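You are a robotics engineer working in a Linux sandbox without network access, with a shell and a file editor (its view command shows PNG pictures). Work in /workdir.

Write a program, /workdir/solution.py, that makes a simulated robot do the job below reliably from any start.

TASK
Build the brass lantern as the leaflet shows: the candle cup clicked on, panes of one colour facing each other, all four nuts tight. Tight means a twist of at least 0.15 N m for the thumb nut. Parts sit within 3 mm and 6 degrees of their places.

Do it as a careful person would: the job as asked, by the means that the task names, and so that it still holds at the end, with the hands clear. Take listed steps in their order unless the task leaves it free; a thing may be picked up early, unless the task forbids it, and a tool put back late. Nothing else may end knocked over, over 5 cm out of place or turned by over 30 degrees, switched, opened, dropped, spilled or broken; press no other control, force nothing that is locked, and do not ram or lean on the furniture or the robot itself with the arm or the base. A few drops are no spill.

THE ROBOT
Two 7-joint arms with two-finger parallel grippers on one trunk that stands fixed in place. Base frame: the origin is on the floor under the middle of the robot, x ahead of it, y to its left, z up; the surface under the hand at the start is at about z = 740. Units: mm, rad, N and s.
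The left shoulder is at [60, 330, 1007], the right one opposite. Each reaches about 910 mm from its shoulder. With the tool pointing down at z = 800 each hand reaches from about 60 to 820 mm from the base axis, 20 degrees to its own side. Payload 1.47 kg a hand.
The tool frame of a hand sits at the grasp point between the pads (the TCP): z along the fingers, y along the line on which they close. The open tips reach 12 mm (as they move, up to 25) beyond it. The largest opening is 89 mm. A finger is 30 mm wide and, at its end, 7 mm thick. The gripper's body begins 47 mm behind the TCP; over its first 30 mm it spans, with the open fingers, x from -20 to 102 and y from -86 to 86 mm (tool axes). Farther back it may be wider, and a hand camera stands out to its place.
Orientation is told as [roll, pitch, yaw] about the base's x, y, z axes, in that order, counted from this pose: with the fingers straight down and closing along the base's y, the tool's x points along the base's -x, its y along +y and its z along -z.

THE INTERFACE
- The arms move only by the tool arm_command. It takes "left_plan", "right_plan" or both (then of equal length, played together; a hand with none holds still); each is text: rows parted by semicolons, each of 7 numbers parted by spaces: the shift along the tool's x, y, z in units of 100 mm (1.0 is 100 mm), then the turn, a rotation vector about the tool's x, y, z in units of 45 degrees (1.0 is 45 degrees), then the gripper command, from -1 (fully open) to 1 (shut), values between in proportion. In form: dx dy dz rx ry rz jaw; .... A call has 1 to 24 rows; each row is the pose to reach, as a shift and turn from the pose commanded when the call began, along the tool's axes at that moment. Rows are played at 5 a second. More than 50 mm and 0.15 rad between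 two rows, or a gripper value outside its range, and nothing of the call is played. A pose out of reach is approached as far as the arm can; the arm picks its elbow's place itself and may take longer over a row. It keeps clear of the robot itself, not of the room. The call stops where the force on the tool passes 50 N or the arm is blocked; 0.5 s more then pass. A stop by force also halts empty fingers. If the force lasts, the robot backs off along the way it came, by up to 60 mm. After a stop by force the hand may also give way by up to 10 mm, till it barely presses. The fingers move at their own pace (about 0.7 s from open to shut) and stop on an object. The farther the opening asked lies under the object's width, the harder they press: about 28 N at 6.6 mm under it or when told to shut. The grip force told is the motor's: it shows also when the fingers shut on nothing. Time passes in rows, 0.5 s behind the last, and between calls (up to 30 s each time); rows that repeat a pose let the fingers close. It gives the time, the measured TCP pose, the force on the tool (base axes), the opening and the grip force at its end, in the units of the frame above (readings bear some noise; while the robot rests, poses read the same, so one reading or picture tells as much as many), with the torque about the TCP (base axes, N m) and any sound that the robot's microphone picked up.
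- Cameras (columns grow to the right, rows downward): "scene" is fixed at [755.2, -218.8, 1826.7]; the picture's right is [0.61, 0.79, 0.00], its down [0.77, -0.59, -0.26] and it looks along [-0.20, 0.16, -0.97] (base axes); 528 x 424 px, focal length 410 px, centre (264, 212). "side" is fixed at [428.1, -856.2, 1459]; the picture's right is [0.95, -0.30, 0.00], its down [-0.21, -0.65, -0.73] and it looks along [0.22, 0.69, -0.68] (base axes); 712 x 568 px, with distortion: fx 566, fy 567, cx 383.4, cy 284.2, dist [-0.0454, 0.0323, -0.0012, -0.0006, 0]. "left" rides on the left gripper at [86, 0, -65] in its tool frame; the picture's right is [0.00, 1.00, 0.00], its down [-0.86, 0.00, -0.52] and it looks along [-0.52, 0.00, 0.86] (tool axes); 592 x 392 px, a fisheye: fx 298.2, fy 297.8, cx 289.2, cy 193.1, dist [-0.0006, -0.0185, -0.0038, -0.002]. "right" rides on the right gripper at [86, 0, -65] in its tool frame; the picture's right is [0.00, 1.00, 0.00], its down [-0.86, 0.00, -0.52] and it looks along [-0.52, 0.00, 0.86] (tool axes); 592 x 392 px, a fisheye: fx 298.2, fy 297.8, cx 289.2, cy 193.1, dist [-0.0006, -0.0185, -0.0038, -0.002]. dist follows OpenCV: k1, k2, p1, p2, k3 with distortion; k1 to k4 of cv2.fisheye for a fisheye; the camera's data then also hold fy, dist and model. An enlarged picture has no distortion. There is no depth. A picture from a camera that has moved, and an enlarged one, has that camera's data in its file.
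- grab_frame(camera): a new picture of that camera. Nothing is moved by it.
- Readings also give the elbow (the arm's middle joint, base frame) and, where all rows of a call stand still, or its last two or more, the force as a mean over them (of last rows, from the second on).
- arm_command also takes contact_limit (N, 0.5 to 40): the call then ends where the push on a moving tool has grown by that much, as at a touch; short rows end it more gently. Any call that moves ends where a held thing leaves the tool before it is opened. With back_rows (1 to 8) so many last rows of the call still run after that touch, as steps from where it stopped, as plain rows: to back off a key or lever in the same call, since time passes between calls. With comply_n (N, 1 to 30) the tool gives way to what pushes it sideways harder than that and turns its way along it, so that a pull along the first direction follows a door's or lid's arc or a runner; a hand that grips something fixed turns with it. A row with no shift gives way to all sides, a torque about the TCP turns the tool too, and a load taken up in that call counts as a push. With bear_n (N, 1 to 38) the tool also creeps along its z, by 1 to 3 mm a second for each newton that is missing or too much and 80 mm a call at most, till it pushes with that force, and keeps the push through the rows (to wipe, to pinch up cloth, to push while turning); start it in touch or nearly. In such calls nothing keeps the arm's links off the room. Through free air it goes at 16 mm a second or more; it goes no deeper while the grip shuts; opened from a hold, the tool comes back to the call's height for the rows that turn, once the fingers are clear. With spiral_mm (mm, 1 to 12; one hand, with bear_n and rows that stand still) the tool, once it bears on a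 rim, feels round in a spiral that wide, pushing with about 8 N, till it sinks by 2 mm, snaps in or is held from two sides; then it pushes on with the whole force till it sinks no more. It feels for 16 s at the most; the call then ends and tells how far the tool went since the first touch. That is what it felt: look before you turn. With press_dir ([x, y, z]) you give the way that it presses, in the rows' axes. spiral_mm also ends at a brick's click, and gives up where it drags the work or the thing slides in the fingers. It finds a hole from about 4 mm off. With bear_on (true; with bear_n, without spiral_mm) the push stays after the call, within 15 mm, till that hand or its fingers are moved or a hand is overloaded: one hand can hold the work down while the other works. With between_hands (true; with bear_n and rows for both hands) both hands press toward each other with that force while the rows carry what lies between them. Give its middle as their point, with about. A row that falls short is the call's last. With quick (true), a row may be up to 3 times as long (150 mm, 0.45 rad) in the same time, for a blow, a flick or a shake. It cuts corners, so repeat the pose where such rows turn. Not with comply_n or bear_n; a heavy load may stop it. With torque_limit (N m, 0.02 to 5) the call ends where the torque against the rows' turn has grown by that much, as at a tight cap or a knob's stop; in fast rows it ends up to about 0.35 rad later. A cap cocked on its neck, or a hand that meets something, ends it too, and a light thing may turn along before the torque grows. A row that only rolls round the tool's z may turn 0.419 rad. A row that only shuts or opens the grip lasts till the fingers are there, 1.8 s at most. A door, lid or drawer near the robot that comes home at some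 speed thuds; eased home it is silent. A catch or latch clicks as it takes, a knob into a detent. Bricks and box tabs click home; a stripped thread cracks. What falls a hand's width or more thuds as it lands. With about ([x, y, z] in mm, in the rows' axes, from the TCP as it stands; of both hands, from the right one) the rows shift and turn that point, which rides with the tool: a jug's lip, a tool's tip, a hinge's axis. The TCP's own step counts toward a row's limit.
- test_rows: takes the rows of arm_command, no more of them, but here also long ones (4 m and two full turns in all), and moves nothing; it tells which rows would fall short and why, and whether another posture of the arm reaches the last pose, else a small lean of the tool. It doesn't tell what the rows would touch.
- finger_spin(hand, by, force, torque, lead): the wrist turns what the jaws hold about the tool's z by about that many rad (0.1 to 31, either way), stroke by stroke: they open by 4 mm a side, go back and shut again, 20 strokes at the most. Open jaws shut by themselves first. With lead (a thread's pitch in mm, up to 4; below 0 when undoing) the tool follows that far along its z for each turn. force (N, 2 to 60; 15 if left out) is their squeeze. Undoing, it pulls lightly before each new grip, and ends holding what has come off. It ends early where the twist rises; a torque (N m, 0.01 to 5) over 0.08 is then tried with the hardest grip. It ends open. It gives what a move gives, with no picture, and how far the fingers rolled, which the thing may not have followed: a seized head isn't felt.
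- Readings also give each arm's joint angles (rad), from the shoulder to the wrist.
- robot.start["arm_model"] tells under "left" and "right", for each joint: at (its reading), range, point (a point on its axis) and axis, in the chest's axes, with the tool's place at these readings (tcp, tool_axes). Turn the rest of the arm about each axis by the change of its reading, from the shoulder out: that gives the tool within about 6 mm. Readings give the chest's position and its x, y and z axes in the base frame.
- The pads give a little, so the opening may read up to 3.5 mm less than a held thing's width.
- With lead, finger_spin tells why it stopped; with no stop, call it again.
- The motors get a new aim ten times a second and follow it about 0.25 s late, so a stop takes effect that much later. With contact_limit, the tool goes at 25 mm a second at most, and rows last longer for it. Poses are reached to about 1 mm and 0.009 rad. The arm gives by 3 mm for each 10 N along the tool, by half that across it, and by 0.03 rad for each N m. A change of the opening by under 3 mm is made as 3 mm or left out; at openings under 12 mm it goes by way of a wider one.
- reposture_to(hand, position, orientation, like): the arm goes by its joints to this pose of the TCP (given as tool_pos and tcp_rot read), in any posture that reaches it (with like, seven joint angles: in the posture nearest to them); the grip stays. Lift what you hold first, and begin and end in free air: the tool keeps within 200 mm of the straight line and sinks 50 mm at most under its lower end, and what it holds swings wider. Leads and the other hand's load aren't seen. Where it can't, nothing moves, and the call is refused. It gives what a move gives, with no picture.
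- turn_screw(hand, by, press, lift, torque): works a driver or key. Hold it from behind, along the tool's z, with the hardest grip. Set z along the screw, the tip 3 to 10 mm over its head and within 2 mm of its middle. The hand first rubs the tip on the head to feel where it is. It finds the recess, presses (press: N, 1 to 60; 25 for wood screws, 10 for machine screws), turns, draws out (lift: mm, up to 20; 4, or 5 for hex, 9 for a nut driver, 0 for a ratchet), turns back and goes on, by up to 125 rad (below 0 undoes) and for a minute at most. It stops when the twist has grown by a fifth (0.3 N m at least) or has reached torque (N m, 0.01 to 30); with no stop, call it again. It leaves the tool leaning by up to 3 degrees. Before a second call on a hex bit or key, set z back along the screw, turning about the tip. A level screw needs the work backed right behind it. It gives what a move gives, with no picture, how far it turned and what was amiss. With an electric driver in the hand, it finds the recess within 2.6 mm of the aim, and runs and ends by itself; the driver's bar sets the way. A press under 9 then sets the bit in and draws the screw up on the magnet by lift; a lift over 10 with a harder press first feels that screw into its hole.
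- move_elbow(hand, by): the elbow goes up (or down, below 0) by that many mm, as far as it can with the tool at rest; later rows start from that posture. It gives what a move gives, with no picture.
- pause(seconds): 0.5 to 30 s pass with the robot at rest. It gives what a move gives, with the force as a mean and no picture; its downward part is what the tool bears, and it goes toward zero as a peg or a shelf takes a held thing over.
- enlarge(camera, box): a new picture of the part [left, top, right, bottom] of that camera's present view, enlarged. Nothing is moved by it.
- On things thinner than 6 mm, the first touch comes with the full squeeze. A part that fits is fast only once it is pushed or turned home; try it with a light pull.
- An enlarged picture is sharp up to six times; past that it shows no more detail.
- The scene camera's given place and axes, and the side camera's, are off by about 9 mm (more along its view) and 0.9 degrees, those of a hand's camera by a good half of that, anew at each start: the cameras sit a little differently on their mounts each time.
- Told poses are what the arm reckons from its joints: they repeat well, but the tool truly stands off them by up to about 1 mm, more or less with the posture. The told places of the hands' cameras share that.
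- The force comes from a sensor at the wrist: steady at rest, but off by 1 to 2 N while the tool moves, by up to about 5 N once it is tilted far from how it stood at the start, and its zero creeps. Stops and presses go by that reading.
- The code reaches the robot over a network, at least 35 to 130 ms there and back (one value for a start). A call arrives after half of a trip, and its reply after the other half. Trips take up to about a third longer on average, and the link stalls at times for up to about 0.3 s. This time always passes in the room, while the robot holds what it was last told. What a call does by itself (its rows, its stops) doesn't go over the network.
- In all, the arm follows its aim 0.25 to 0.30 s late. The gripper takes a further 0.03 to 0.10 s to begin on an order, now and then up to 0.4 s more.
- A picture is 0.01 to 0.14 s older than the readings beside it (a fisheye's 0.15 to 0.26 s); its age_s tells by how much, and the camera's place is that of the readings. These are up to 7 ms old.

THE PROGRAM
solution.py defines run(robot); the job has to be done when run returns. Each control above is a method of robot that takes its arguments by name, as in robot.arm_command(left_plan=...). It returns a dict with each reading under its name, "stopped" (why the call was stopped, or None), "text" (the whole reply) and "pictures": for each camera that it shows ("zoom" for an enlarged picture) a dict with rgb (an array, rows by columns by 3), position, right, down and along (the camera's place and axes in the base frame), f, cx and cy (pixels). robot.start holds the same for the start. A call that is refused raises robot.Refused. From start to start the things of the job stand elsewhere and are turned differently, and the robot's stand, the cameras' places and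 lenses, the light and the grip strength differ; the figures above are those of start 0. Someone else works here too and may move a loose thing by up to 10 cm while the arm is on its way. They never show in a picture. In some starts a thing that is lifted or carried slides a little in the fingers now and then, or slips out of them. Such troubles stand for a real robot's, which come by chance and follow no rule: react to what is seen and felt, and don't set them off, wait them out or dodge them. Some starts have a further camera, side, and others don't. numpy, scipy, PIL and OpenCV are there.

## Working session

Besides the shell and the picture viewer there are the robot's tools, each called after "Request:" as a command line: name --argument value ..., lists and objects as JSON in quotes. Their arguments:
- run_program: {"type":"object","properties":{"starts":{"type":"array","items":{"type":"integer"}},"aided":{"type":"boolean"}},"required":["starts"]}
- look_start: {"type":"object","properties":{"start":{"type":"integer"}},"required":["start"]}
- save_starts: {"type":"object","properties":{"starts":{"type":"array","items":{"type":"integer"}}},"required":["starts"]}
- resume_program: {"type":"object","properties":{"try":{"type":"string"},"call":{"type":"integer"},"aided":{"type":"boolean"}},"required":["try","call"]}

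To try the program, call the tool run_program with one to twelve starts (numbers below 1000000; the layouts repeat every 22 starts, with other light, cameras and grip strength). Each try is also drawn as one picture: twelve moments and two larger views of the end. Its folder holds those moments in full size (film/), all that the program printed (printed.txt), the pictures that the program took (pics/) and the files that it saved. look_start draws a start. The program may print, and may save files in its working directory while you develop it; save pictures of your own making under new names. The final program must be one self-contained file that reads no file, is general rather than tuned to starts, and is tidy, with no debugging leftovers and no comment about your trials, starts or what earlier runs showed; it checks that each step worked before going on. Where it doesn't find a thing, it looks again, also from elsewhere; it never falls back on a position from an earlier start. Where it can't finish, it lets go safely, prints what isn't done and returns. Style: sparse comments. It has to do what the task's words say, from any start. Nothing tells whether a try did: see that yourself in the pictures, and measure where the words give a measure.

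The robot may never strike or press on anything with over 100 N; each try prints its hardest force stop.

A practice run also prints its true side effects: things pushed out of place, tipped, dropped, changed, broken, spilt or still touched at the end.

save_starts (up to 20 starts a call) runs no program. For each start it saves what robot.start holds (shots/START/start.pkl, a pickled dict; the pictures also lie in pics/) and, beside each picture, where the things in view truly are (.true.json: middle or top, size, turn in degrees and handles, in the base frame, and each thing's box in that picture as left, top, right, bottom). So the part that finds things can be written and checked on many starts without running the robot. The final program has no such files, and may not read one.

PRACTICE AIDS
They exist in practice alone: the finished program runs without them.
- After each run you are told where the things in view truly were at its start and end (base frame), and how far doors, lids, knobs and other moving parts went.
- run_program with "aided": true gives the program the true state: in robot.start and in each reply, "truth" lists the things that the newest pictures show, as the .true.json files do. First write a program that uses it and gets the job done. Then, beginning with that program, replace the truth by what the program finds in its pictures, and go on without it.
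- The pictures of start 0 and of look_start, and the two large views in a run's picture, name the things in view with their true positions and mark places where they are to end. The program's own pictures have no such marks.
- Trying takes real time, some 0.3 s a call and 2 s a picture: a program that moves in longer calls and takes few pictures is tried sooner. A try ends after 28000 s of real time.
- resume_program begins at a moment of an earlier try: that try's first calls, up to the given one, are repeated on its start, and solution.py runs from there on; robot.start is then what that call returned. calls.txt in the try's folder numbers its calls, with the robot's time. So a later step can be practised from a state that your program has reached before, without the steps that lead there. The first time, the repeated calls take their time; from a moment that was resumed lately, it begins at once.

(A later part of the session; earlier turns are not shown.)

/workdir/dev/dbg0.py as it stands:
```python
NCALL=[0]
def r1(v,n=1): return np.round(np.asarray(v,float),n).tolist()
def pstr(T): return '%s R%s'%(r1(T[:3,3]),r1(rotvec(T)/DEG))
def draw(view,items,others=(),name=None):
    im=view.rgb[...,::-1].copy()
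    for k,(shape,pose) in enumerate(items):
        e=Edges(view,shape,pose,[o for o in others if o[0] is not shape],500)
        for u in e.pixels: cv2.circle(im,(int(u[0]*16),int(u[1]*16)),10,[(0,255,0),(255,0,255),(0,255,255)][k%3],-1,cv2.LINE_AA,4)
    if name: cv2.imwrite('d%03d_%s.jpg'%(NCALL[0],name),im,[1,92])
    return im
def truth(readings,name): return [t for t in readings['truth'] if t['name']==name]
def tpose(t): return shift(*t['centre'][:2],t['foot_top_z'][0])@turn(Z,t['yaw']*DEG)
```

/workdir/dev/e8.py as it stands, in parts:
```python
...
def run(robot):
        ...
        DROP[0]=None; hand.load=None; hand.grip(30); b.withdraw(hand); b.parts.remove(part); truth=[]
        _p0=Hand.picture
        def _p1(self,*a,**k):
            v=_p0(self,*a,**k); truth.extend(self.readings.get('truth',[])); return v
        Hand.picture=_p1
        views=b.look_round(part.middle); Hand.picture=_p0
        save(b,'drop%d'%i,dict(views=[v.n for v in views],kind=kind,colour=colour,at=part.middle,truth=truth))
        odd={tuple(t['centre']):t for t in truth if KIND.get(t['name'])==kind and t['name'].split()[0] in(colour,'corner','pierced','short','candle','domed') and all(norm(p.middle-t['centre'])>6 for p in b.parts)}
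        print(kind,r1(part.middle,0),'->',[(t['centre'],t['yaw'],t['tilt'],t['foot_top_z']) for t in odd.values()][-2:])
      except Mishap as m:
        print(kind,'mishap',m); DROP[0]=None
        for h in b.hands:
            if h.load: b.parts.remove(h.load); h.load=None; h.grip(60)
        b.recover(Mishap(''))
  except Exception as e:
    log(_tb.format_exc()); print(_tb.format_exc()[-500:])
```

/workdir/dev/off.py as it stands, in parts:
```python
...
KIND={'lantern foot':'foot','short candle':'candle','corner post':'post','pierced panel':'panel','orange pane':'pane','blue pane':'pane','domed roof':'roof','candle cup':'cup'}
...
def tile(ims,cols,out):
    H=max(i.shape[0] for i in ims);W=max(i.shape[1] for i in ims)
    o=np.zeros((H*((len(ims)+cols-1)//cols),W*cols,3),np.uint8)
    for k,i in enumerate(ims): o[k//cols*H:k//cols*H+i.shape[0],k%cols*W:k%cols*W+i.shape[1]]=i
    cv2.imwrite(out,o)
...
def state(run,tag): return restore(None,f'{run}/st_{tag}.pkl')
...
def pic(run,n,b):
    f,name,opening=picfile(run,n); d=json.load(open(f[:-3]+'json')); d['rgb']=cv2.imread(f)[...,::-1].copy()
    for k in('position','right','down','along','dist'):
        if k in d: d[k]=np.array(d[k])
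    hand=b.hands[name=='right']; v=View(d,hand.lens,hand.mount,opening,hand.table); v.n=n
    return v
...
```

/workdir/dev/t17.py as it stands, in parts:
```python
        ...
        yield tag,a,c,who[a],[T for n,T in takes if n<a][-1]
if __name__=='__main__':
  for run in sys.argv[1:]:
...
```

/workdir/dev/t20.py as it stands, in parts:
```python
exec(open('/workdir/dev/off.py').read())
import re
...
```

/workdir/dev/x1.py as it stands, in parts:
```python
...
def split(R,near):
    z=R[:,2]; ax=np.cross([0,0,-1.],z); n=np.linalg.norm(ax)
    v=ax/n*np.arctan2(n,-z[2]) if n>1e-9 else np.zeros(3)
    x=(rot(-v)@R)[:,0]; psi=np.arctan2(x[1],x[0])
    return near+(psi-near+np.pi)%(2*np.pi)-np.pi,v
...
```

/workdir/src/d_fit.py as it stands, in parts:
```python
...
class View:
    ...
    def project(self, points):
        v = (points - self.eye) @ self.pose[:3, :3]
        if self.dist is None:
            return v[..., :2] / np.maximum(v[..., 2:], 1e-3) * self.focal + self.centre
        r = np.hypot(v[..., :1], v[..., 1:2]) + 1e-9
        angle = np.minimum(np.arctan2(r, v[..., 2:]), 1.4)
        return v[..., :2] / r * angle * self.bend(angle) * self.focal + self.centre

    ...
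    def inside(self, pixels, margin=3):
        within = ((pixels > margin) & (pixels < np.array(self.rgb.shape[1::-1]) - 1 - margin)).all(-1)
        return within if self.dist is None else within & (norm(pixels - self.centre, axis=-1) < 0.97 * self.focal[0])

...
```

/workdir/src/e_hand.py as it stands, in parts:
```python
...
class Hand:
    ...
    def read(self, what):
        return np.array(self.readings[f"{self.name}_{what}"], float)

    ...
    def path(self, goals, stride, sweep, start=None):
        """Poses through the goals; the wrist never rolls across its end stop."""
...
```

Request:
run_program --starts '[0,1,3,4,5,6,8,9,10,11]' --aided true

```text
start 0: the program ran to its end; ended at 410 s after 192 calls; force stops 0; side effects: none; picture: runs/018_start0/film.png
truly, at the start (base frame, mm): lantern foot middle [699.0, -69.0, 816.0], turned 142.0 degrees; short candle middle [612.0, -229.0, 779.0], turned 161.0 degrees; corner post middle [720.0, -293.0, 804.0], turned -90.0 degrees; pierced panel middle [552.0, 132.0, 767.0], turned -84.0 degrees; orange pane middle [537.0, 251.0, 785.0], turned -84.0 degrees; corner post middle [720.0, -227.0, 804.0], turned -90.0 degrees; pierced panel middle [617.0, 139.0, 767.0], turned -84.0 degrees; blue pane middle [606.0, 259.0, 785.0], turned -84.0 degrees; corner post middle [650.0, -227.0, 804.0], turned -90.0 degrees; pierced panel middle [683.0, 146.0, 767.0], turned -84.0 degrees; orange pane middle [668.0, 265.0, 785.0], turned -84.0 degrees; corner post middle [650.0, -293.0, 804.0], turned -90.0 degrees; pierced panel middle [748.0, 154.0, 767.0], turned -84.0 degrees; blue pane middle [733.0, 273.0, 785.0], turned -84.0 degrees; domed roof middle [588.0, -437.0, 786.0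], turned 176.0 degrees; candle cup middle [531.0, -258.0, 762.0], turned -16.0 degrees
truly, at the end (base frame, mm): lantern foot middle [569.0, -36.0, 816.0], turned 139.0 degrees; short candle middle [612.0, -228.0, 779.0], turned 159.0 degrees; corner post middle [720.0, -293.0, 804.0], turned -90.0 degrees; pierced panel middle [552.0, 132.0, 767.0], turned -84.0 degrees; orange pane middle [537.0, 251.0, 785.0], turned -84.0 degrees; corner post middle [658.0, -250.0, 762.0], turned -66.0 degrees; pierced panel middle [617.0, 139.0, 767.0], turned -84.0 degrees; blue pane middle [606.0, 259.0, 785.0], turned -84.0 degrees; corner post middle [650.0, -227.0, 804.0], turned -90.0 degrees; pierced panel middle [683.0, 146.0, 767.0], turned -84.0 degrees; orange pane middle [667.0, 265.0, 785.0], turned -84.0 degrees; corner post middle [650.0, -293.0, 804.0], turned -89.0 degrees; pierced panel middle [678.0, 53.0, 747.0], turned -29.0 degrees; blue pane middle [692.0, 216.0, 791.0], turned -60.0 degrees; domed roof middle [578.0, -375.0, 798.0], turned -173.0 degrees; candle cup middle [579.0, 16.0, 777.0], turned -13.0 degrees
pane [659.0, 176.0, 957.0] -> [([693.0, 216.0, 792.0], -60.0, 13, [749.0, 834.0])]
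post [682.0, -181.0, 975.0] -> [([658.0, -250.0, 762.0], -66.0, 90, [749.0, 774.0])]
panel [619.0, 141.0, 801.0] -> [([617.0, 139.0, 767.0], -84.0, 0, [749.0, 785.0])]
candle [611.0, -228.0, 814.0] -> [([612.0, -228.0, 779.0], 159.0, 0, [749.0, 809.0])]
pane [539.0, 251.0, 957.0] -> [([537.0, 251.0, 785.0], -84.0, 3, [749.0, 822.0])]
cup [567.0, -36.0, 918.0] -> [([579.0, 16.0, 777.0], -13.0, 180, [764.0, 791.0])]
panel [670.0, 51.0, 938.0] -> [([617.0, 139.0, 767.0], -84.0, 0, [749.0, 785.0]), ([678.0, 53.0, 747.0], -29.0, 96, [740.0, 754.0])]
roof [578.0, -237.0, 957.0] -> [([578.0, -375.0, 798.0], -173.0, 12, [749.0, 847.0])]

start 1: the program ran to its end; ended at 375 s after 175 calls; force stops 0; side effects: none; picture: runs/018_start1/film.png
truly, at the start (base frame, mm): lantern foot middle [692.0, -4.0, 816.0], turned 44.0 degrees; short candle middle [605.0, -163.0, 779.0], turned 134.0 degrees; corner post middle [720.0, -243.0, 804.0], turned -90.0 degrees; pierced panel middle [544.0, 196.0, 767.0], turned -93.0 degrees; orange pane middle [547.0, 316.0, 785.0], turned -93.0 degrees; corner post middle [720.0, -177.0, 804.0], turned -90.0 degrees; pierced panel middle [609.0, 193.0, 767.0], turned -93.0 degrees; blue pane middle [616.0, 313.0, 785.0], turned -93.0 degrees; corner post middle [650.0, -177.0, 804.0], turned -90.0 degrees; pierced panel middle [675.0, 190.0, 767.0], turned -93.0 degrees; orange pane middle [679.0, 310.0, 785.0], turned -93.0 degrees; corner post middle [650.0, -243.0, 804.0], turned -90.0 degrees; pierced panel middle [741.0, 187.0, 767.0], turned -93.0 degrees; blue pane middle [745.0, 307.0, 785.0], turned -93.0 degrees; domed roof middle [682.0, -357.0, 786.0], turned -113.0 degrees; candle cup middle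 [544.0, -155.0, 762.0], turned 163.0 degrees
truly, at the end (base frame, mm): lantern foot middle [567.0, -2.0, 816.0], turned 43.0 degrees; short candle middle [576.0, -42.0, 775.0], turned -169.0 degrees; corner post middle [720.0, -243.0, 804.0], turned -90.0 degrees; pierced panel middle [543.0, 196.0, 767.0], turned -93.0 degrees; orange pane middle [547.0, 316.0, 785.0], turned -93.0 degrees; corner post middle [569.0, 69.0, 819.0], turned -49.0 degrees; pierced panel middle [609.0, 193.0, 767.0], turned -93.0 degrees; blue pane middle [616.0, 313.0, 785.0], turned -93.0 degrees; corner post middle [650.0, -177.0, 804.0], turned -90.0 degrees; pierced panel middle [674.0, 190.0, 767.0], turned -93.0 degrees; orange pane middle [685.0, 305.0, 795.0], turned -94.0 degrees; corner post middle [650.0, -243.0, 804.0], turned -90.0 degrees; pierced panel middle [741.0, 187.0, 767.0], turned -93.0 degrees; blue pane middle [706.0, 386.0, 755.0], turned 89.0 degrees; domed roof middle [621.0, -373.0, 786.0], turned -114.0 degrees; candle cup middle [544.0, -156.0, 762.0], turned 160.0 degrees
pane [608.0, 137.0, 956.0] -> [([706.0, 377.0, 770.0], 99.0, 126, [739.0, 801.0])]
post [569.0, 68.0, 962.0] -> [([569.0, 69.0, 819.0], -49.0, 0, [764.0, 874.0])]
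panel [676.0, 192.0, 938.0] -> [([674.0, 190.0, 767.0], -93.0, 5, [749.0, 785.0])]
candle [567.0, -2.0, 936.0] -> [([576.0, -42.0, 775.0], -169.0, 90, [760.0, 789.0])]
pane [679.0, 300.0, 956.0] -> [([685.0, 305.0, 795.0], -94.0, 18, [748.0, 842.0])]
cup [553.0, -98.0, 935.0] -> [([544.0, -156.0, 762.0], 160.0, 0, [749.0, 776.0])]
panel [544.0, 196.0, 803.0] -> [([543.0, 196.0, 767.0], -93.0, 0, [749.0, 785.0]), ([674.0, 190.0, 767.0], -93.0, 6, [749.0, 785.0])]
roof mishap the roof is not where it was
mishap 175 375s

start 3: the program ran to its end; ended at 415 s after 189 calls; force stops 0; side effects: none; picture: runs/018_start3/film.png
truly, at the start (base frame, mm): lantern foot middle [727.0, 60.0, 816.0], turned -148.0 degrees; short candle middle [566.0, -150.0, 779.0], turned -119.0 degrees; corner post middle [720.0, -193.0, 804.0], turned -90.0 degrees; pierced panel middle [539.0, 254.0, 767.0], turned -94.0 degrees; orange pane middle [545.0, 374.0, 785.0], turned -94.0 degrees; corner post middle [720.0, -127.0, 804.0], turned -90.0 degrees; pierced panel middle [605.0, 250.0, 767.0], turned -94.0 degrees; blue pane middle [615.0, 369.0, 785.0], turned -94.0 degrees; corner post middle [650.0, -127.0, 804.0], turned -90.0 degrees; pierced panel middle [671.0, 246.0, 767.0], turned -94.0 degrees; orange pane middle [677.0, 365.0, 785.0], turned -94.0 degrees; corner post middle [650.0, -193.0, 804.0], turned -90.0 degrees; pierced panel middle [737.0, 241.0, 767.0], turned -94.0 degrees; blue pane middle [743.0, 361.0, 785.0], turned -94.0 degrees; domed roof middle [667.0, -316.0, 786.0], turned 167.0 degrees; candle cup middle [588.0, -101.0, 762.0], turned -10.0 degrees
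truly, at the end (base frame, mm): lantern foot middle [567.0, 19.0, 816.0], turned -142.0 degrees; short candle middle [598.0, -8.0, 774.0], turned -129.0 degrees; corner post middle [720.0, -193.0, 804.0], turned -90.0 degrees; pierced panel middle [539.0, 254.0, 767.0], turned -94.0 degrees; orange pane middle [545.0, 374.0, 785.0], turned -94.0 degrees; corner post middle [720.0, -127.0, 804.0], turned -90.0 degrees; pierced panel middle [532.0, 28.0, 766.0], turned -67.0 degrees; blue pane middle [612.0, 370.0, 785.0], turned -93.0 degrees; corner post middle [650.0, -127.0, 804.0], turned -90.0 degrees; pierced panel middle [671.0, 244.0, 773.0], turned -94.0 degrees; orange pane middle [680.0, 365.0, 785.0], turned -93.0 degrees; corner post middle [650.0, -193.0, 804.0], turned -90.0 degrees; pierced panel middle [737.0, 241.0, 767.0], turned -94.0 degrees; blue pane middle [743.0, 361.0, 785.0], turned -94.0 degrees; domed roof middle [641.0, -271.0, 778.0], turned -180.0 degrees; candle cup middle [588.0, -100.0, 762.0], turned -8.0 degrees
pane [614.0, 370.0, 820.0] -> [([612.0, 370.0, 785.0], -93.0, 2, [749.0, 822.0])]
post [643.0, -170.0, 976.0] -> [([650.0, -193.0, 804.0], -89.0, 0, [749.0, 859.0])]
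panel [526.0, -12.0, 924.0] -> [([532.0, 28.0, 766.0], -67.0, 90, [764.0, 767.0])]
candle [567.0, 18.0, 936.0] -> [([598.0, -8.0, 774.0], -129.0, 90, [762.0, 787.0])]
pane [679.0, 366.0, 820.0] -> [([680.0, 365.0, 785.0], -93.0, 2, [749.0, 822.0])]
cup [588.0, -101.0, 798.0] -> [([588.0, -100.0, 762.0], -8.0, 0, [749.0, 776.0])]
panel [660.0, 206.0, 938.0] -> [([532.0, 28.0, 766.0], -67.0, 90, [764.0, 767.0]), ([671.0, 244.0, 773.0], -94.0, 9, [749.0, 798.0])]
roof [592.0, -69.0, 957.0] -> [([641.0, -271.0, 778.0], -180.0, 129, [705.0, 851.0])]

start 4: the program ran to its end; ended at 376 s after 176 calls; force stops 0; side effects: none; picture: runs/018_start4/film.png
truly, at the start (base frame, mm): lantern foot middle [688.0, -83.0, 816.0], turned -124.0 degrees; short candle middle [572.0, -336.0, 779.0], turned -87.0 degrees; corner post middle [733.0, -332.0, 804.0], turned -87.0 degrees; pierced panel middle [543.0, 110.0, 767.0], turned -91.0 degrees; orange pane middle [544.0, 230.0, 785.0], turned -91.0 degrees; corner post middle [729.0, -266.0, 804.0], turned -87.0 degrees; pierced panel middle [609.0, 108.0, 767.0], turned -91.0 degrees; blue pane middle [614.0, 228.0, 785.0], turned -91.0 degrees; corner post middle [659.0, -270.0, 804.0], turned -87.0 degrees; pierced panel middle [675.0, 107.0, 767.0], turned -91.0 degrees; orange pane middle [676.0, 227.0, 785.0], turned -91.0 degrees; corner post middle [663.0, -336.0, 804.0], turned -87.0 degrees; pierced panel middle [741.0, 105.0, 767.0], turned -91.0 degrees; blue pane middle [742.0, 225.0, 785.0], turned -91.0 degrees; domed roof middle [713.0, -586.0, 784.0], turned 118.0 degrees; candle cup middle [569.0, -278.0, 762.0], turned -87.0 degrees
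truly, at the end (base frame, mm): lantern foot middle [567.0, -61.0, 816.0], turned -126.0 degrees; short candle middle [615.0, -64.0, 774.0], turned -96.0 degrees; corner post middle [733.0, -332.0, 804.0], turned -87.0 degrees; pierced panel middle [511.0, -38.0, 766.0], turned 120.0 degrees; orange pane middle [544.0, 205.0, 764.0], turned -91.0 degrees; corner post middle [729.0, -266.0, 804.0], turned -87.0 degrees; pierced panel middle [609.0, 108.0, 767.0], turned -91.0 degrees; blue pane middle [104.0, -167.0, 48.0], turned 18.0 degrees; corner post middle [659.0, -270.0, 804.0], turned -87.0 degrees; pierced panel middle [675.0, 107.0, 767.0], turned -91.0 degrees; orange pane middle [676.0, 227.0, 785.0], turned -91.0 degrees; corner post middle [574.0, -307.0, 762.0], turned 108.0 degrees; pierced panel middle [731.0, 114.0, 761.0], turned -91.0 degrees; blue pane middle [744.0, 225.0, 785.0], turned -91.0 degrees; domed roof middle [707.0, -595.0, 783.0], turned 117.0 degrees; candle cup middle [569.0, -278.0, 762.0], turned -87.0 degrees
pane [526.0, -32.0, 942.0] -> [([104.0, -167.0, 48.0], 18.0, 90, [46.0, 49.0])]
post [596.0, -121.0, 975.0] -> [([574.0, -307.0, 762.0], 108.0, 90, [749.0, 774.0])]
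panel [540.0, 4.0, 938.0] -> [([511.0, -38.0, 766.0], 120.0, 90, [764.0, 767.0])]
candle [567.0, -61.0, 936.0] -> [([615.0, -64.0, 774.0], -96.0, 90, [760.0, 789.0])]
pane [575.0, 87.0, 955.0] -> [([544.0, 205.0, 764.0], -91.0, 90, [762.0, 765.0])]
cup mishap the fingers met something beside the cup
mishap 138 308s 
panel [685.0, 66.0, 938.0] -> [([511.0, -38.0, 766.0], 120.0, 90, [764.0, 767.0]), ([731.0, 114.0, 761.0], -91.0, 51, [748.0, 773.0])]
roof [690.0, -521.0, 963.0] -> [([707.0, -595.0, 783.0], 117.0, 4, [740.0, 827.0])]

start 5: the program ran to its end; ended at 427 s after 192 calls; force stops 0; side effects: none; picture: runs/018_start5/film.png
truly, at the start (base frame, mm): lantern foot middle [674.0, 10.0, 816.0], turned 15.0 degrees; short candle middle [554.0, -240.0, 779.0], turned -86.0 degrees; corner post middle [713.0, -233.0, 804.0], turned -86.0 degrees; pierced panel middle [555.0, 194.0, 767.0], turned -89.0 degrees; orange pane middle [551.0, 314.0, 785.0], turned -89.0 degrees; corner post middle [709.0, -167.0, 804.0], turned -86.0 degrees; pierced panel middle [621.0, 196.0, 767.0], turned -89.0 degrees; blue pane middle [621.0, 316.0, 785.0], turned -89.0 degrees; corner post middle [639.0, -172.0, 804.0], turned -86.0 degrees; pierced panel middle [687.0, 197.0, 767.0], turned -89.0 degrees; orange pane middle [683.0, 317.0, 785.0], turned -89.0 degrees; corner post middle [644.0, -238.0, 804.0], turned -86.0 degrees; pierced panel middle [753.0, 198.0, 767.0], turned -89.0 degrees; blue pane middle [749.0, 318.0, 785.0], turned -89.0 degrees; domed roof middle [726.0, -424.0, 786.0], turned 61.0 degrees; candle cup middle [518.0, -164.0, 762.0], turned -176.0 degrees
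truly, at the end (base frame, mm): lantern foot middle [571.0, 5.0, 816.0], turned 34.0 degrees; short candle middle [584.0, -123.0, 755.0], turned 180.0 degrees; corner post middle [713.0, -233.0, 804.0], turned -86.0 degrees; pierced panel middle [555.0, 194.0, 767.0], turned -89.0 degrees; orange pane middle [677.0, 86.0, 746.0], turned -137.0 degrees; corner post middle [709.0, -167.0, 804.0], turned -86.0 degrees; pierced panel middle [603.0, 195.0, 758.0], turned -89.0 degrees; blue pane middle [615.0, 315.0, 785.0], turned -89.0 degrees; corner post middle [639.0, -172.0, 804.0], turned -86.0 degrees; pierced panel middle [637.0, 130.0, 750.0], turned -135.0 degrees; orange pane middle [687.0, 317.0, 785.0], turned -89.0 degrees; corner post middle [517.0, -12.0, 773.0], turned -172.0 degrees; pierced panel middle [753.0, 198.0, 767.0], turned -89.0 degrees; blue pane middle [634.0, 308.0, 787.0], turned -179.0 degrees; domed roof middle [692.0, -328.0, 786.0], turned 76.0 degrees; candle cup middle [519.0, -164.0, 762.0], turned -173.0 degrees
pane [636.0, 182.0, 956.0] -> [([634.0, 308.0, 787.0], -179.0, 90, [749.0, 826.0])]
post [583.0, 74.0, 961.0] -> [([597.0, 9.0, 819.0], -62.0, 0, [764.0, 874.0])]
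panel [561.0, 23.0, 939.0] -> [([636.0, 131.0, 755.0], -132.0, 67, [739.0, 770.0])]
candle [569.0, 5.0, 937.0] -> [([584.0, -123.0, 755.0], 180.0, 80, [738.0, 772.0])]
pane [611.0, 33.0, 942.0] -> [([677.0, 86.0, 746.0], -137.0, 86, [740.0, 753.0])]
cup [518.0, -164.0, 798.0] -> [([519.0, -164.0, 762.0], -173.0, 0, [749.0, 776.0])]
panel [619.0, 158.0, 938.0] -> [([603.0, 195.0, 758.0], -89.0, 116, [748.0, 767.0]), ([637.0, 130.0, 750.0], -135.0, 81, [740.0, 761.0])]
roof [638.0, -189.0, 957.0] -> [([692.0, -328.0, 786.0], 76.0, 0, [749.0, 823.0])]

start 6: the program ran to its end; ended at 374 s after 174 calls; force stops 0; side effects: none; picture: runs/018_start6/film.png
truly, at the start (base frame, mm): lantern foot middle [666.0, 116.0, 816.0], turned -161.0 degrees; short candle middle [601.0, -139.0, 779.0], turned 112.0 degrees; corner post middle [712.0, -139.0, 804.0], turned -87.0 degrees; pierced panel middle [537.0, 301.0, 767.0], turned -93.0 degrees; orange pane middle [542.0, 421.0, 785.0], turned -93.0 degrees; corner post middle [708.0, -73.0, 804.0], turned -87.0 degrees; pierced panel middle [603.0, 298.0, 767.0], turned -93.0 degrees; blue pane middle [611.0, 418.0, 785.0], turned -93.0 degrees; corner post middle [638.0, -77.0, 804.0], turned -87.0 degrees; pierced panel middle [669.0, 295.0, 767.0], turned -93.0 degrees; orange pane middle [673.0, 414.0, 785.0], turned -93.0 degrees; corner post middle [642.0, -143.0, 804.0], turned -87.0 degrees; pierced panel middle [735.0, 291.0, 767.0], turned -93.0 degrees; blue pane middle [739.0, 411.0, 785.0], turned -93.0 degrees; domed roof middle [700.0, -350.0, 786.0], turned 170.0 degrees; candle cup middle [573.0, -67.0, 762.0], turned 157.0 degrees
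truly, at the end (base frame, mm): lantern foot middle [576.0, 59.0, 816.0], turned 177.0 degrees; short candle middle [598.0, -100.0, 760.0], turned -175.0 degrees; corner post middle [712.0, -139.0, 804.0], turned -87.0 degrees; pierced panel middle [538.0, 302.0, 767.0], turned -93.0 degrees; orange pane middle [541.0, 421.0, 785.0], turned -93.0 degrees; corner post middle [708.0, -73.0, 804.0], turned -87.0 degrees; pierced panel middle [603.0, 298.0, 767.0], turned -93.0 degrees; blue pane middle [611.0, 418.0, 785.0], turned -93.0 degrees; corner post middle [638.0, -77.0, 804.0], turned -87.0 degrees; pierced panel middle [669.0, 295.0, 767.0], turned -93.0 degrees; orange pane middle [671.0, 414.0, 785.0], turned -93.0 degrees; corner post middle [636.0, -134.0, 805.0], turned -98.0 degrees; pierced panel middle [733.0, 288.0, 776.0], turned -93.0 degrees; blue pane middle [722.0, 372.0, 761.0], turned -117.0 degrees; domed roof middle [669.0, -219.0, 801.0], turned 177.0 degrees; candle cup middle [574.0, 35.0, 782.0], turned 171.0 degrees
pane [677.0, 305.0, 956.0] -> [([727.0, 374.0, 770.0], -112.0, 56, [748.0, 791.0])]
post [627.0, -33.0, 975.0] -> [([626.0, -133.0, 804.0], -95.0, 0, [749.0, 859.0])]
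panel [532.0, 204.0, 939.0] -> [([538.0, 302.0, 767.0], -93.0, 4, [749.0, 785.0])]
candle mishap the candle is not where it was
mishap 96 222s 
pane [671.0, 386.0, 956.0] -> [([671.0, 414.0, 785.0], -93.0, 7, [749.0, 821.0])]
cup [576.0, 60.0, 919.0] -> [([574.0, 35.0, 782.0], 171.0, 14, [763.0, 800.0])]
panel [734.0, 292.0, 939.0] -> [([538.0, 302.0, 767.0], -93.0, 4, [749.0, 785.0]), ([733.0, 288.0, 776.0], -93.0, 15, [749.0, 804.0])]
roof [612.0, -63.0, 957.0] -> [([669.0, -219.0, 801.0], 177.0, 15, [749.0, 853.0])]

start 8: the program ran to its end; ended at 479 s after 218 calls; force stops 0; side effects: lamp cup was dropped, not set down; lamp fret1 was dropped, not set down; lamp fret2 was dropped, not set down; lamp roof was dropped, not set down; picture: runs/018_start8/film.png
truly, at the start (base frame, mm): lantern foot middle [702.0, 4.0, 816.0], turned 145.0 degrees; short candle middle [604.0, -188.0, 779.0], turned -75.0 degrees; corner post middle [720.0, -243.0, 804.0], turned -90.0 degrees; pierced panel middle [555.0, 209.0, 767.0], turned -96.0 degrees; orange pane middle [565.0, 329.0, 785.0], turned -96.0 degrees; corner post middle [720.0, -177.0, 804.0], turned -90.0 degrees; pierced panel middle [621.0, 203.0, 767.0], turned -96.0 degrees; blue pane middle [634.0, 322.0, 785.0], turned -96.0 degrees; corner post middle [650.0, -177.0, 804.0], turned -90.0 degrees; pierced panel middle [687.0, 196.0, 767.0], turned -96.0 degrees; orange pane middle [697.0, 316.0, 785.0], turned -96.0 degrees; corner post middle [650.0, -243.0, 804.0], turned -90.0 degrees; pierced panel middle [753.0, 190.0, 767.0], turned -96.0 degrees; blue pane middle [762.0, 310.0, 785.0], turned -96.0 degrees; domed roof middle [669.0, -390.0, 786.0], turned -176.0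 degrees; candle cup middle [553.0, -204.0, 762.0], turned -92.0 degrees
truly, at the end (base frame, mm): lantern foot middle [568.0, 4.0, 816.0], turned 144.0 degrees; short candle middle [769.0, -39.0, 751.0], turned 21.0 degrees; corner post middle [720.0, -243.0, 804.0], turned -90.0 degrees; pierced panel middle [555.0, 209.0, 767.0], turned -96.0 degrees; orange pane middle [563.0, 329.0, 785.0], turned -96.0 degrees; corner post middle [720.0, -177.0, 804.0], turned -90.0 degrees; pierced panel middle [621.0, 203.0, 767.0], turned -96.0 degrees; blue pane middle [601.0, 325.0, 771.0], turned -96.0 degrees; corner post middle [650.0, -177.0, 804.0], turned -90.0 degrees; pierced panel middle [704.0, 195.0, 758.0], turned -96.0 degrees; orange pane middle [649.0, 275.0, 776.0], turned -100.0 degrees; corner post middle [565.0, 61.0, 819.0], turned -60.0 degrees; pierced panel middle [752.0, 190.0, 767.0], turned -96.0 degrees; blue pane middle [762.0, 310.0, 785.0], turned -96.0 degrees; domed roof middle [650.0, -294.0, 804.0], turned -159.0 degrees; candle cup middle [568.0, 4.0, 779.0], turned -90.0 degrees
pane [601.0, 235.0, 956.0] -> [([601.0, 325.0, 771.0], -95.0, 77, [761.0, 781.0])]
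post [556.0, 73.0, 962.0] -> [([565.0, 61.0, 819.0], -60.0, 0, [764.0, 874.0])]
panel [599.0, 140.0, 938.0] -> [([621.0, 203.0, 767.0], -95.0, 0, [749.0, 785.0])]
candle [567.0, 4.0, 937.0] -> [([769.0, -39.0, 751.0], 21.0, 90, [736.0, 765.0])]
pane [657.0, 207.0, 957.0] -> [([649.0, 275.0, 776.0], -100.0, 85, [761.0, 792.0])]
cup [567.0, 4.0, 920.0] -> [([568.0, 4.0, 779.0], -90.0, 0, [765.0, 792.0])]
panel [676.0, 168.0, 938.0] -> [([621.0, 203.0, 767.0], -96.0, 0, [749.0, 785.0]), ([704.0, 195.0, 758.0], -96.0, 117, [748.0, 768.0])]
roof [606.0, -152.0, 957.0] -> [([650.0, -294.0, 804.0], -159.0, 18, [749.0, 858.0])]

start 9: the program ran to its end; ended at 373 s after 173 calls; force stops 0; side effects: none; picture: runs/018_start9/film.png
truly, at the start (base frame, mm): lantern foot middle [736.0, -9.0, 816.0], turned 173.0 degrees; short candle middle [603.0, -170.0, 779.0], turned -79.0 degrees; corner post middle [720.0, -243.0, 804.0], turned -90.0 degrees; pierced panel middle [549.0, 172.0, 767.0], turned -87.0 degrees; orange pane middle [541.0, 292.0, 785.0], turned -87.0 degrees; corner post middle [720.0, -177.0, 804.0], turned -90.0 degrees; pierced panel middle [615.0, 176.0, 767.0], turned -87.0 degrees; blue pane middle [610.0, 296.0, 785.0], turned -87.0 degrees; corner post middle [650.0, -177.0, 804.0], turned -90.0 degrees; pierced panel middle [681.0, 179.0, 767.0], turned -87.0 degrees; orange pane middle [672.0, 299.0, 785.0], turned -87.0 degrees; corner post middle [650.0, -243.0, 804.0], turned -90.0 degrees; pierced panel middle [747.0, 183.0, 767.0], turned -87.0 degrees; blue pane middle [738.0, 303.0, 785.0], turned -87.0 degrees; domed roof middle [707.0, -417.0, 786.0], turned -150.0 degrees; candle cup middle [523.0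, -244.0, 762.0], turned 119.0 degrees
truly, at the end (base frame, mm): lantern foot middle [573.0, -18.0, 816.0], turned 143.0 degrees; short candle middle [640.0, -71.0, 751.0], turned 150.0 degrees; corner post middle [720.0, -243.0, 804.0], turned -90.0 degrees; pierced panel middle [549.0, 172.0, 767.0], turned -87.0 degrees; orange pane middle [540.0, 292.0, 785.0], turned -87.0 degrees; corner post middle [720.0, -177.0, 804.0], turned -90.0 degrees; pierced panel middle [609.0, 84.0, 747.0], turned -24.0 degrees; blue pane middle [607.0, 296.0, 785.0], turned -87.0 degrees; corner post middle [650.0, -178.0, 804.0], turned -90.0 degrees; pierced panel middle [681.0, 179.0, 767.0], turned -87.0 degrees; orange pane middle [672.0, 299.0, 785.0], turned -87.0 degrees; corner post middle [650.0, -243.0, 804.0], turned -90.0 degrees; pierced panel middle [688.0, 87.0, 747.0], turned -48.0 degrees; blue pane middle [617.0, 242.0, 791.0], turned 96.0 degrees; domed roof middle [615.0, -140.0, 913.0], turned -137.0 degrees; candle cup middle [523.0, -244.0, 762.0], turned 119.0 degrees
pane [631.0, 158.0, 956.0] -> [([617.0, 242.0, 791.0], 96.0, 90, [749.0, 833.0])]
post [691.0, -135.0, 975.0] -> [([720.0, -177.0, 804.0], -90.0, 0, [749.0, 859.0])]
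panel [548.0, -35.0, 938.0] -> [([609.0, 84.0, 747.0], -24.0, 98, [740.0, 754.0])]
candle [572.0, -18.0, 937.0] -> [([640.0, -71.0, 751.0], 150.0, 90, [738.0, 763.0])]
pane [673.0, 300.0, 820.0] -> [([672.0, 299.0, 785.0], -87.0, 3, [749.0, 822.0])]
cup mishap the cup is not where it was
mishap 134 297s 
panel [672.0, 70.0, 938.0] -> [([609.0, 84.0, 747.0], -24.0, 98, [740.0, 754.0]), ([688.0, 87.0, 747.0], -48.0, 95, [740.0, 754.0])]
roof [572.0, -19.0, 958.0] -> [([615.0, -140.0, 913.0], -137.0, 17, [857.0, 969.0])]

start 10: the program ran to its end; ended at 399 s after 188 calls; force stops 0; side effects: lamp fret0 on the floor; picture: runs/018_start10/film.png
truly, at the start (base frame, mm): lantern foot middle [712.0, -20.0, 816.0], turned -74.0 degrees; short candle middle [609.0, -155.0, 779.0], turned -70.0 degrees; corner post middle [720.0, -243.0, 804.0], turned -90.0 degrees; pierced panel middle [542.0, 196.0, 767.0], turned -86.0 degrees; orange pane middle [531.0, 315.0, 785.0], turned -86.0 degrees; corner post middle [720.0, -177.0, 804.0], turned -90.0 degrees; pierced panel middle [608.0, 201.0, 767.0], turned -86.0 degrees; blue pane middle [600.0, 320.0, 785.0], turned -86.0 degrees; corner post middle [650.0, -177.0, 804.0], turned -90.0 degrees; pierced panel middle [674.0, 206.0, 767.0], turned -86.0 degrees; orange pane middle [663.0, 325.0, 785.0], turned -86.0 degrees; corner post middle [650.0, -243.0, 804.0], turned -90.0 degrees; pierced panel middle [739.0, 211.0, 767.0], turned -86.0 degrees; blue pane middle [728.0, 331.0, 785.0], turned -86.0 degrees; domed roof middle [645.0, -376.0, 786.0], turned -98.0 degrees; candle cup middle [560.0, -180.0, 762.0], turned -90.0 degrees
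truly, at the end (base frame, mm): lantern foot middle [566.0, -10.0, 816.0], turned -70.0 degrees; short candle middle [622.0, -94.0, 751.0], turned 112.0 degrees; corner post middle [720.0, -243.0, 804.0], turned -89.0 degrees; pierced panel middle [289.0, -39.0, 2.0], turned 136.0 degrees; orange pane middle [832.0, 45.0, 742.0], turned -112.0 degrees; corner post middle [720.0, -177.0, 804.0], turned -90.0 degrees; pierced panel middle [607.0, 201.0, 767.0], turned -86.0 degrees; blue pane middle [861.0, -82.0, 742.0], turned 97.0 degrees; corner post middle [650.0, -177.0, 804.0], turned -90.0 degrees; pierced panel middle [672.0, 205.0, 767.0], turned -86.0 degrees; orange pane middle [662.0, 325.0, 785.0], turned -86.0 degrees; corner post middle [650.0, -243.0, 804.0], turned -90.0 degrees; pierced panel middle [739.0, 211.0, 767.0], turned -86.0 degrees; blue pane middle [728.0, 330.0, 785.0], turned -86.0 degrees; domed roof middle [646.0, -369.0, 786.0], turned -99.0 degrees; candle cup middle [561.0, -127.0, 753.0], turned 72.0 degrees
pane [559.0, 92.0, 955.0] -> [([907.0, -77.0, 769.0], 97.0, 142, [740.0, 798.0])]
post [708.0, -217.0, 976.0] -> [([720.0, -243.0, 804.0], -89.0, 0, [749.0, 859.0])]
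panel [518.0, -27.0, 924.0] -> [([289.0, -39.0, 2.0], 136.0, 90, [0.0, 3.0])]
candle [565.0, -10.0, 936.0] -> [([584.0, -110.0, 770.0], 66.0, 180, [740.0, 800.0])]
pane [613.0, 6.0, 943.0] -> [([832.0, 45.0, 742.0], -112.0, 90, [740.0, 743.0])]
cup [565.0, -10.0, 920.0] -> [([561.0, -127.0, 753.0], 72.0, 0, [740.0, 767.0])]
panel [672.0, 208.0, 938.0] -> [([289.0, -39.0, 2.0], 136.0, 90, [0.0, 3.0]), ([672.0, 205.0, 767.0], -86.0, 6, [749.0, 785.0])]
roof [617.0, -254.0, 957.0] -> [([646.0, -369.0, 786.0], -99.0, 0, [749.0, 823.0])]

start 11: the program ran to its end; ended at 434 s after 197 calls; force stops 0; side effects: none; picture: runs/018_start11/film.png
truly, at the start (base frame, mm): lantern foot middle [710.0, -8.0, 816.0], turned 117.0 degrees; short candle middle [616.0, -246.0, 779.0], turned 140.0 degrees; corner post middle [724.0, -236.0, 804.0], turned -88.0 degrees; pierced panel middle [551.0, 192.0, 767.0], turned -92.0 degrees; orange pane middle [554.0, 312.0, 785.0], turned -92.0 degrees; corner post middle [721.0, -170.0, 804.0], turned -88.0 degrees; pierced panel middle [617.0, 190.0, 767.0], turned -92.0 degrees; blue pane middle [623.0, 309.0, 785.0], turned -92.0 degrees; corner post middle [651.0, -173.0, 804.0], turned -88.0 degrees; pierced panel middle [683.0, 187.0, 767.0], turned -92.0 degrees; orange pane middle [686.0, 307.0, 785.0], turned -92.0 degrees; corner post middle [654.0, -239.0, 804.0], turned -88.0 degrees; pierced panel middle [748.0, 184.0, 767.0], turned -92.0 degrees; blue pane middle [752.0, 304.0, 785.0], turned -92.0 degrees; domed roof middle [687.0, -435.0, 786.0], turned 0.0 degrees; candle cup middle [547.0, -199.0, 762.0], turned -79.0 degrees
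truly, at the end (base frame, mm): lantern foot middle [568.0, -7.0, 816.0], turned 119.0 degrees; short candle middle [578.0, -56.0, 794.0], turned 170.0 degrees; corner post middle [724.0, -236.0, 804.0], turned -88.0 degrees; pierced panel middle [551.0, 192.0, 767.0], turned -92.0 degrees; orange pane middle [507.0, 303.0, 747.0], turned -92.0 degrees; corner post middle [681.0, -62.0, 749.0], turned -144.0 degrees; pierced panel middle [610.0, 104.0, 753.0], turned -10.0 degrees; blue pane middle [623.0, 309.0, 785.0], turned -92.0 degrees; corner post middle [651.0, -173.0, 804.0], turned -88.0 degrees; pierced panel middle [683.0, 187.0, 767.0], turned -92.0 degrees; orange pane middle [686.0, 307.0, 785.0], turned -92.0 degrees; corner post middle [654.0, -239.0, 804.0], turned -88.0 degrees; pierced panel middle [638.0, 92.0, 747.0], turned -81.0 degrees; blue pane middle [751.0, 303.0, 785.0], turned -92.0 degrees; domed roof middle [669.0, -375.0, 786.0], turned 4.0 degrees; candle cup middle [546.0, -196.0, 762.0], turned -84.0 degrees
pane [728.0, 305.0, 956.0] -> [([751.0, 303.0, 785.0], -92.0, 4, [749.0, 821.0])]
post [633.0, -19.0, 975.0] -> [([681.0, -62.0, 749.0], -144.0, 90, [740.0, 758.0])]
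panel [561.0, 9.0, 938.0] -> [([637.0, 92.0, 747.0], -81.0, 91, [740.0, 754.0])]
candle [568.0, -7.0, 936.0] -> [([578.0, -56.0, 794.0], 170.0, 0, [764.0, 824.0])]
pane [564.0, 261.0, 957.0] -> [([507.0, 303.0, 747.0], -92.0, 100, [739.0, 755.0])]
cup [547.0, -198.0, 933.0] -> [([546.0, -196.0, 762.0], -84.0, 0, [749.0, 776.0])]
panel [604.0, 78.0, 938.0] -> [([610.0, 104.0, 753.0], -10.0, 90, [751.0, 755.0]), ([638.0, 92.0, 747.0], -81.0, 91, [740.0, 754.0])]
roof [631.0, -242.0, 957.0] -> [([669.0, -375.0, 786.0], 4.0, 0, [749.0, 823.0])]
```

```bash
cd /workdir; cat > dev/t21.py <<'E'
exec(open('/workdir/dev/off.py').read())
CASES=[]
for d in sorted(glob.glob('/workdir/runs/018_start*'),key=lambda d:int(d.split('start')[-1])):
    for f in sorted(glob.glob(d+'/st_drop*.pkl')):
        CASES.append((os.path.basename(d),f.split('st_')[-1][:-4]))
def case(run,tag):
    b=state(run,tag); e=ST['extra']; views=[pic(run,n,b) for n in e['views']]
    odd={tuple(t['centre']):t for t in e['truth'] if KIND.get(t['name'])==e['kind'] and t['name'].split()[0] in(e['colour'],'corner','pierced','short','candle','domed') and all(norm(p.middle-t['centre'])>6 for p in b.parts)}
    return b,e,views,list(odd.values())
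if __name__=='__main__' and len(sys.argv)>1:
    ims=[]; seen={}
    for run,tag in CASES:
        b,e,views,odd=case(run,tag)
        if e['kind'] not in sys.argv[1].split(','): continue
        odd=[t for t in odd if all(norm(np.array(t['centre'])-c)>12 for c in seen.get((run,e['kind']),[]))]
        if not odd: continue
        t=odd[-1]; c=np.array(t['centre']); seen.setdefault((run,e['kind']),[]).append(c)
        if c[2]<700 or (t['tilt']<8 and t['foot_top_z'][0]==749): continue
        vs=[v for v in views if v.inside(v.project(c),20)]
        if not vs: continue
        v=min(vs,key=lambda v:norm(v.eye-c)); u=v.project(c).astype(int); r=int(80*300/norm(v.eye-c))
        im=cv2.getRectSubPix(v.rgb[...,::-1].copy(),(2*r,2*r),tuple(map(float,u))); im=cv2.resize(im,(230,230),interpolation=cv2.INTER_CUBIC)
        cv2.putText(im,'%s %s t%d'%(run[9:],tag[4:],t['tilt']),(3,14),0,.5,(255,255,255),2); ims.append(im)
    tile(ims,7,'/workdir/v/o.jpg'); print(len(ims))
E
python3 dev/t21.py pane,panel
```

```text
26
```

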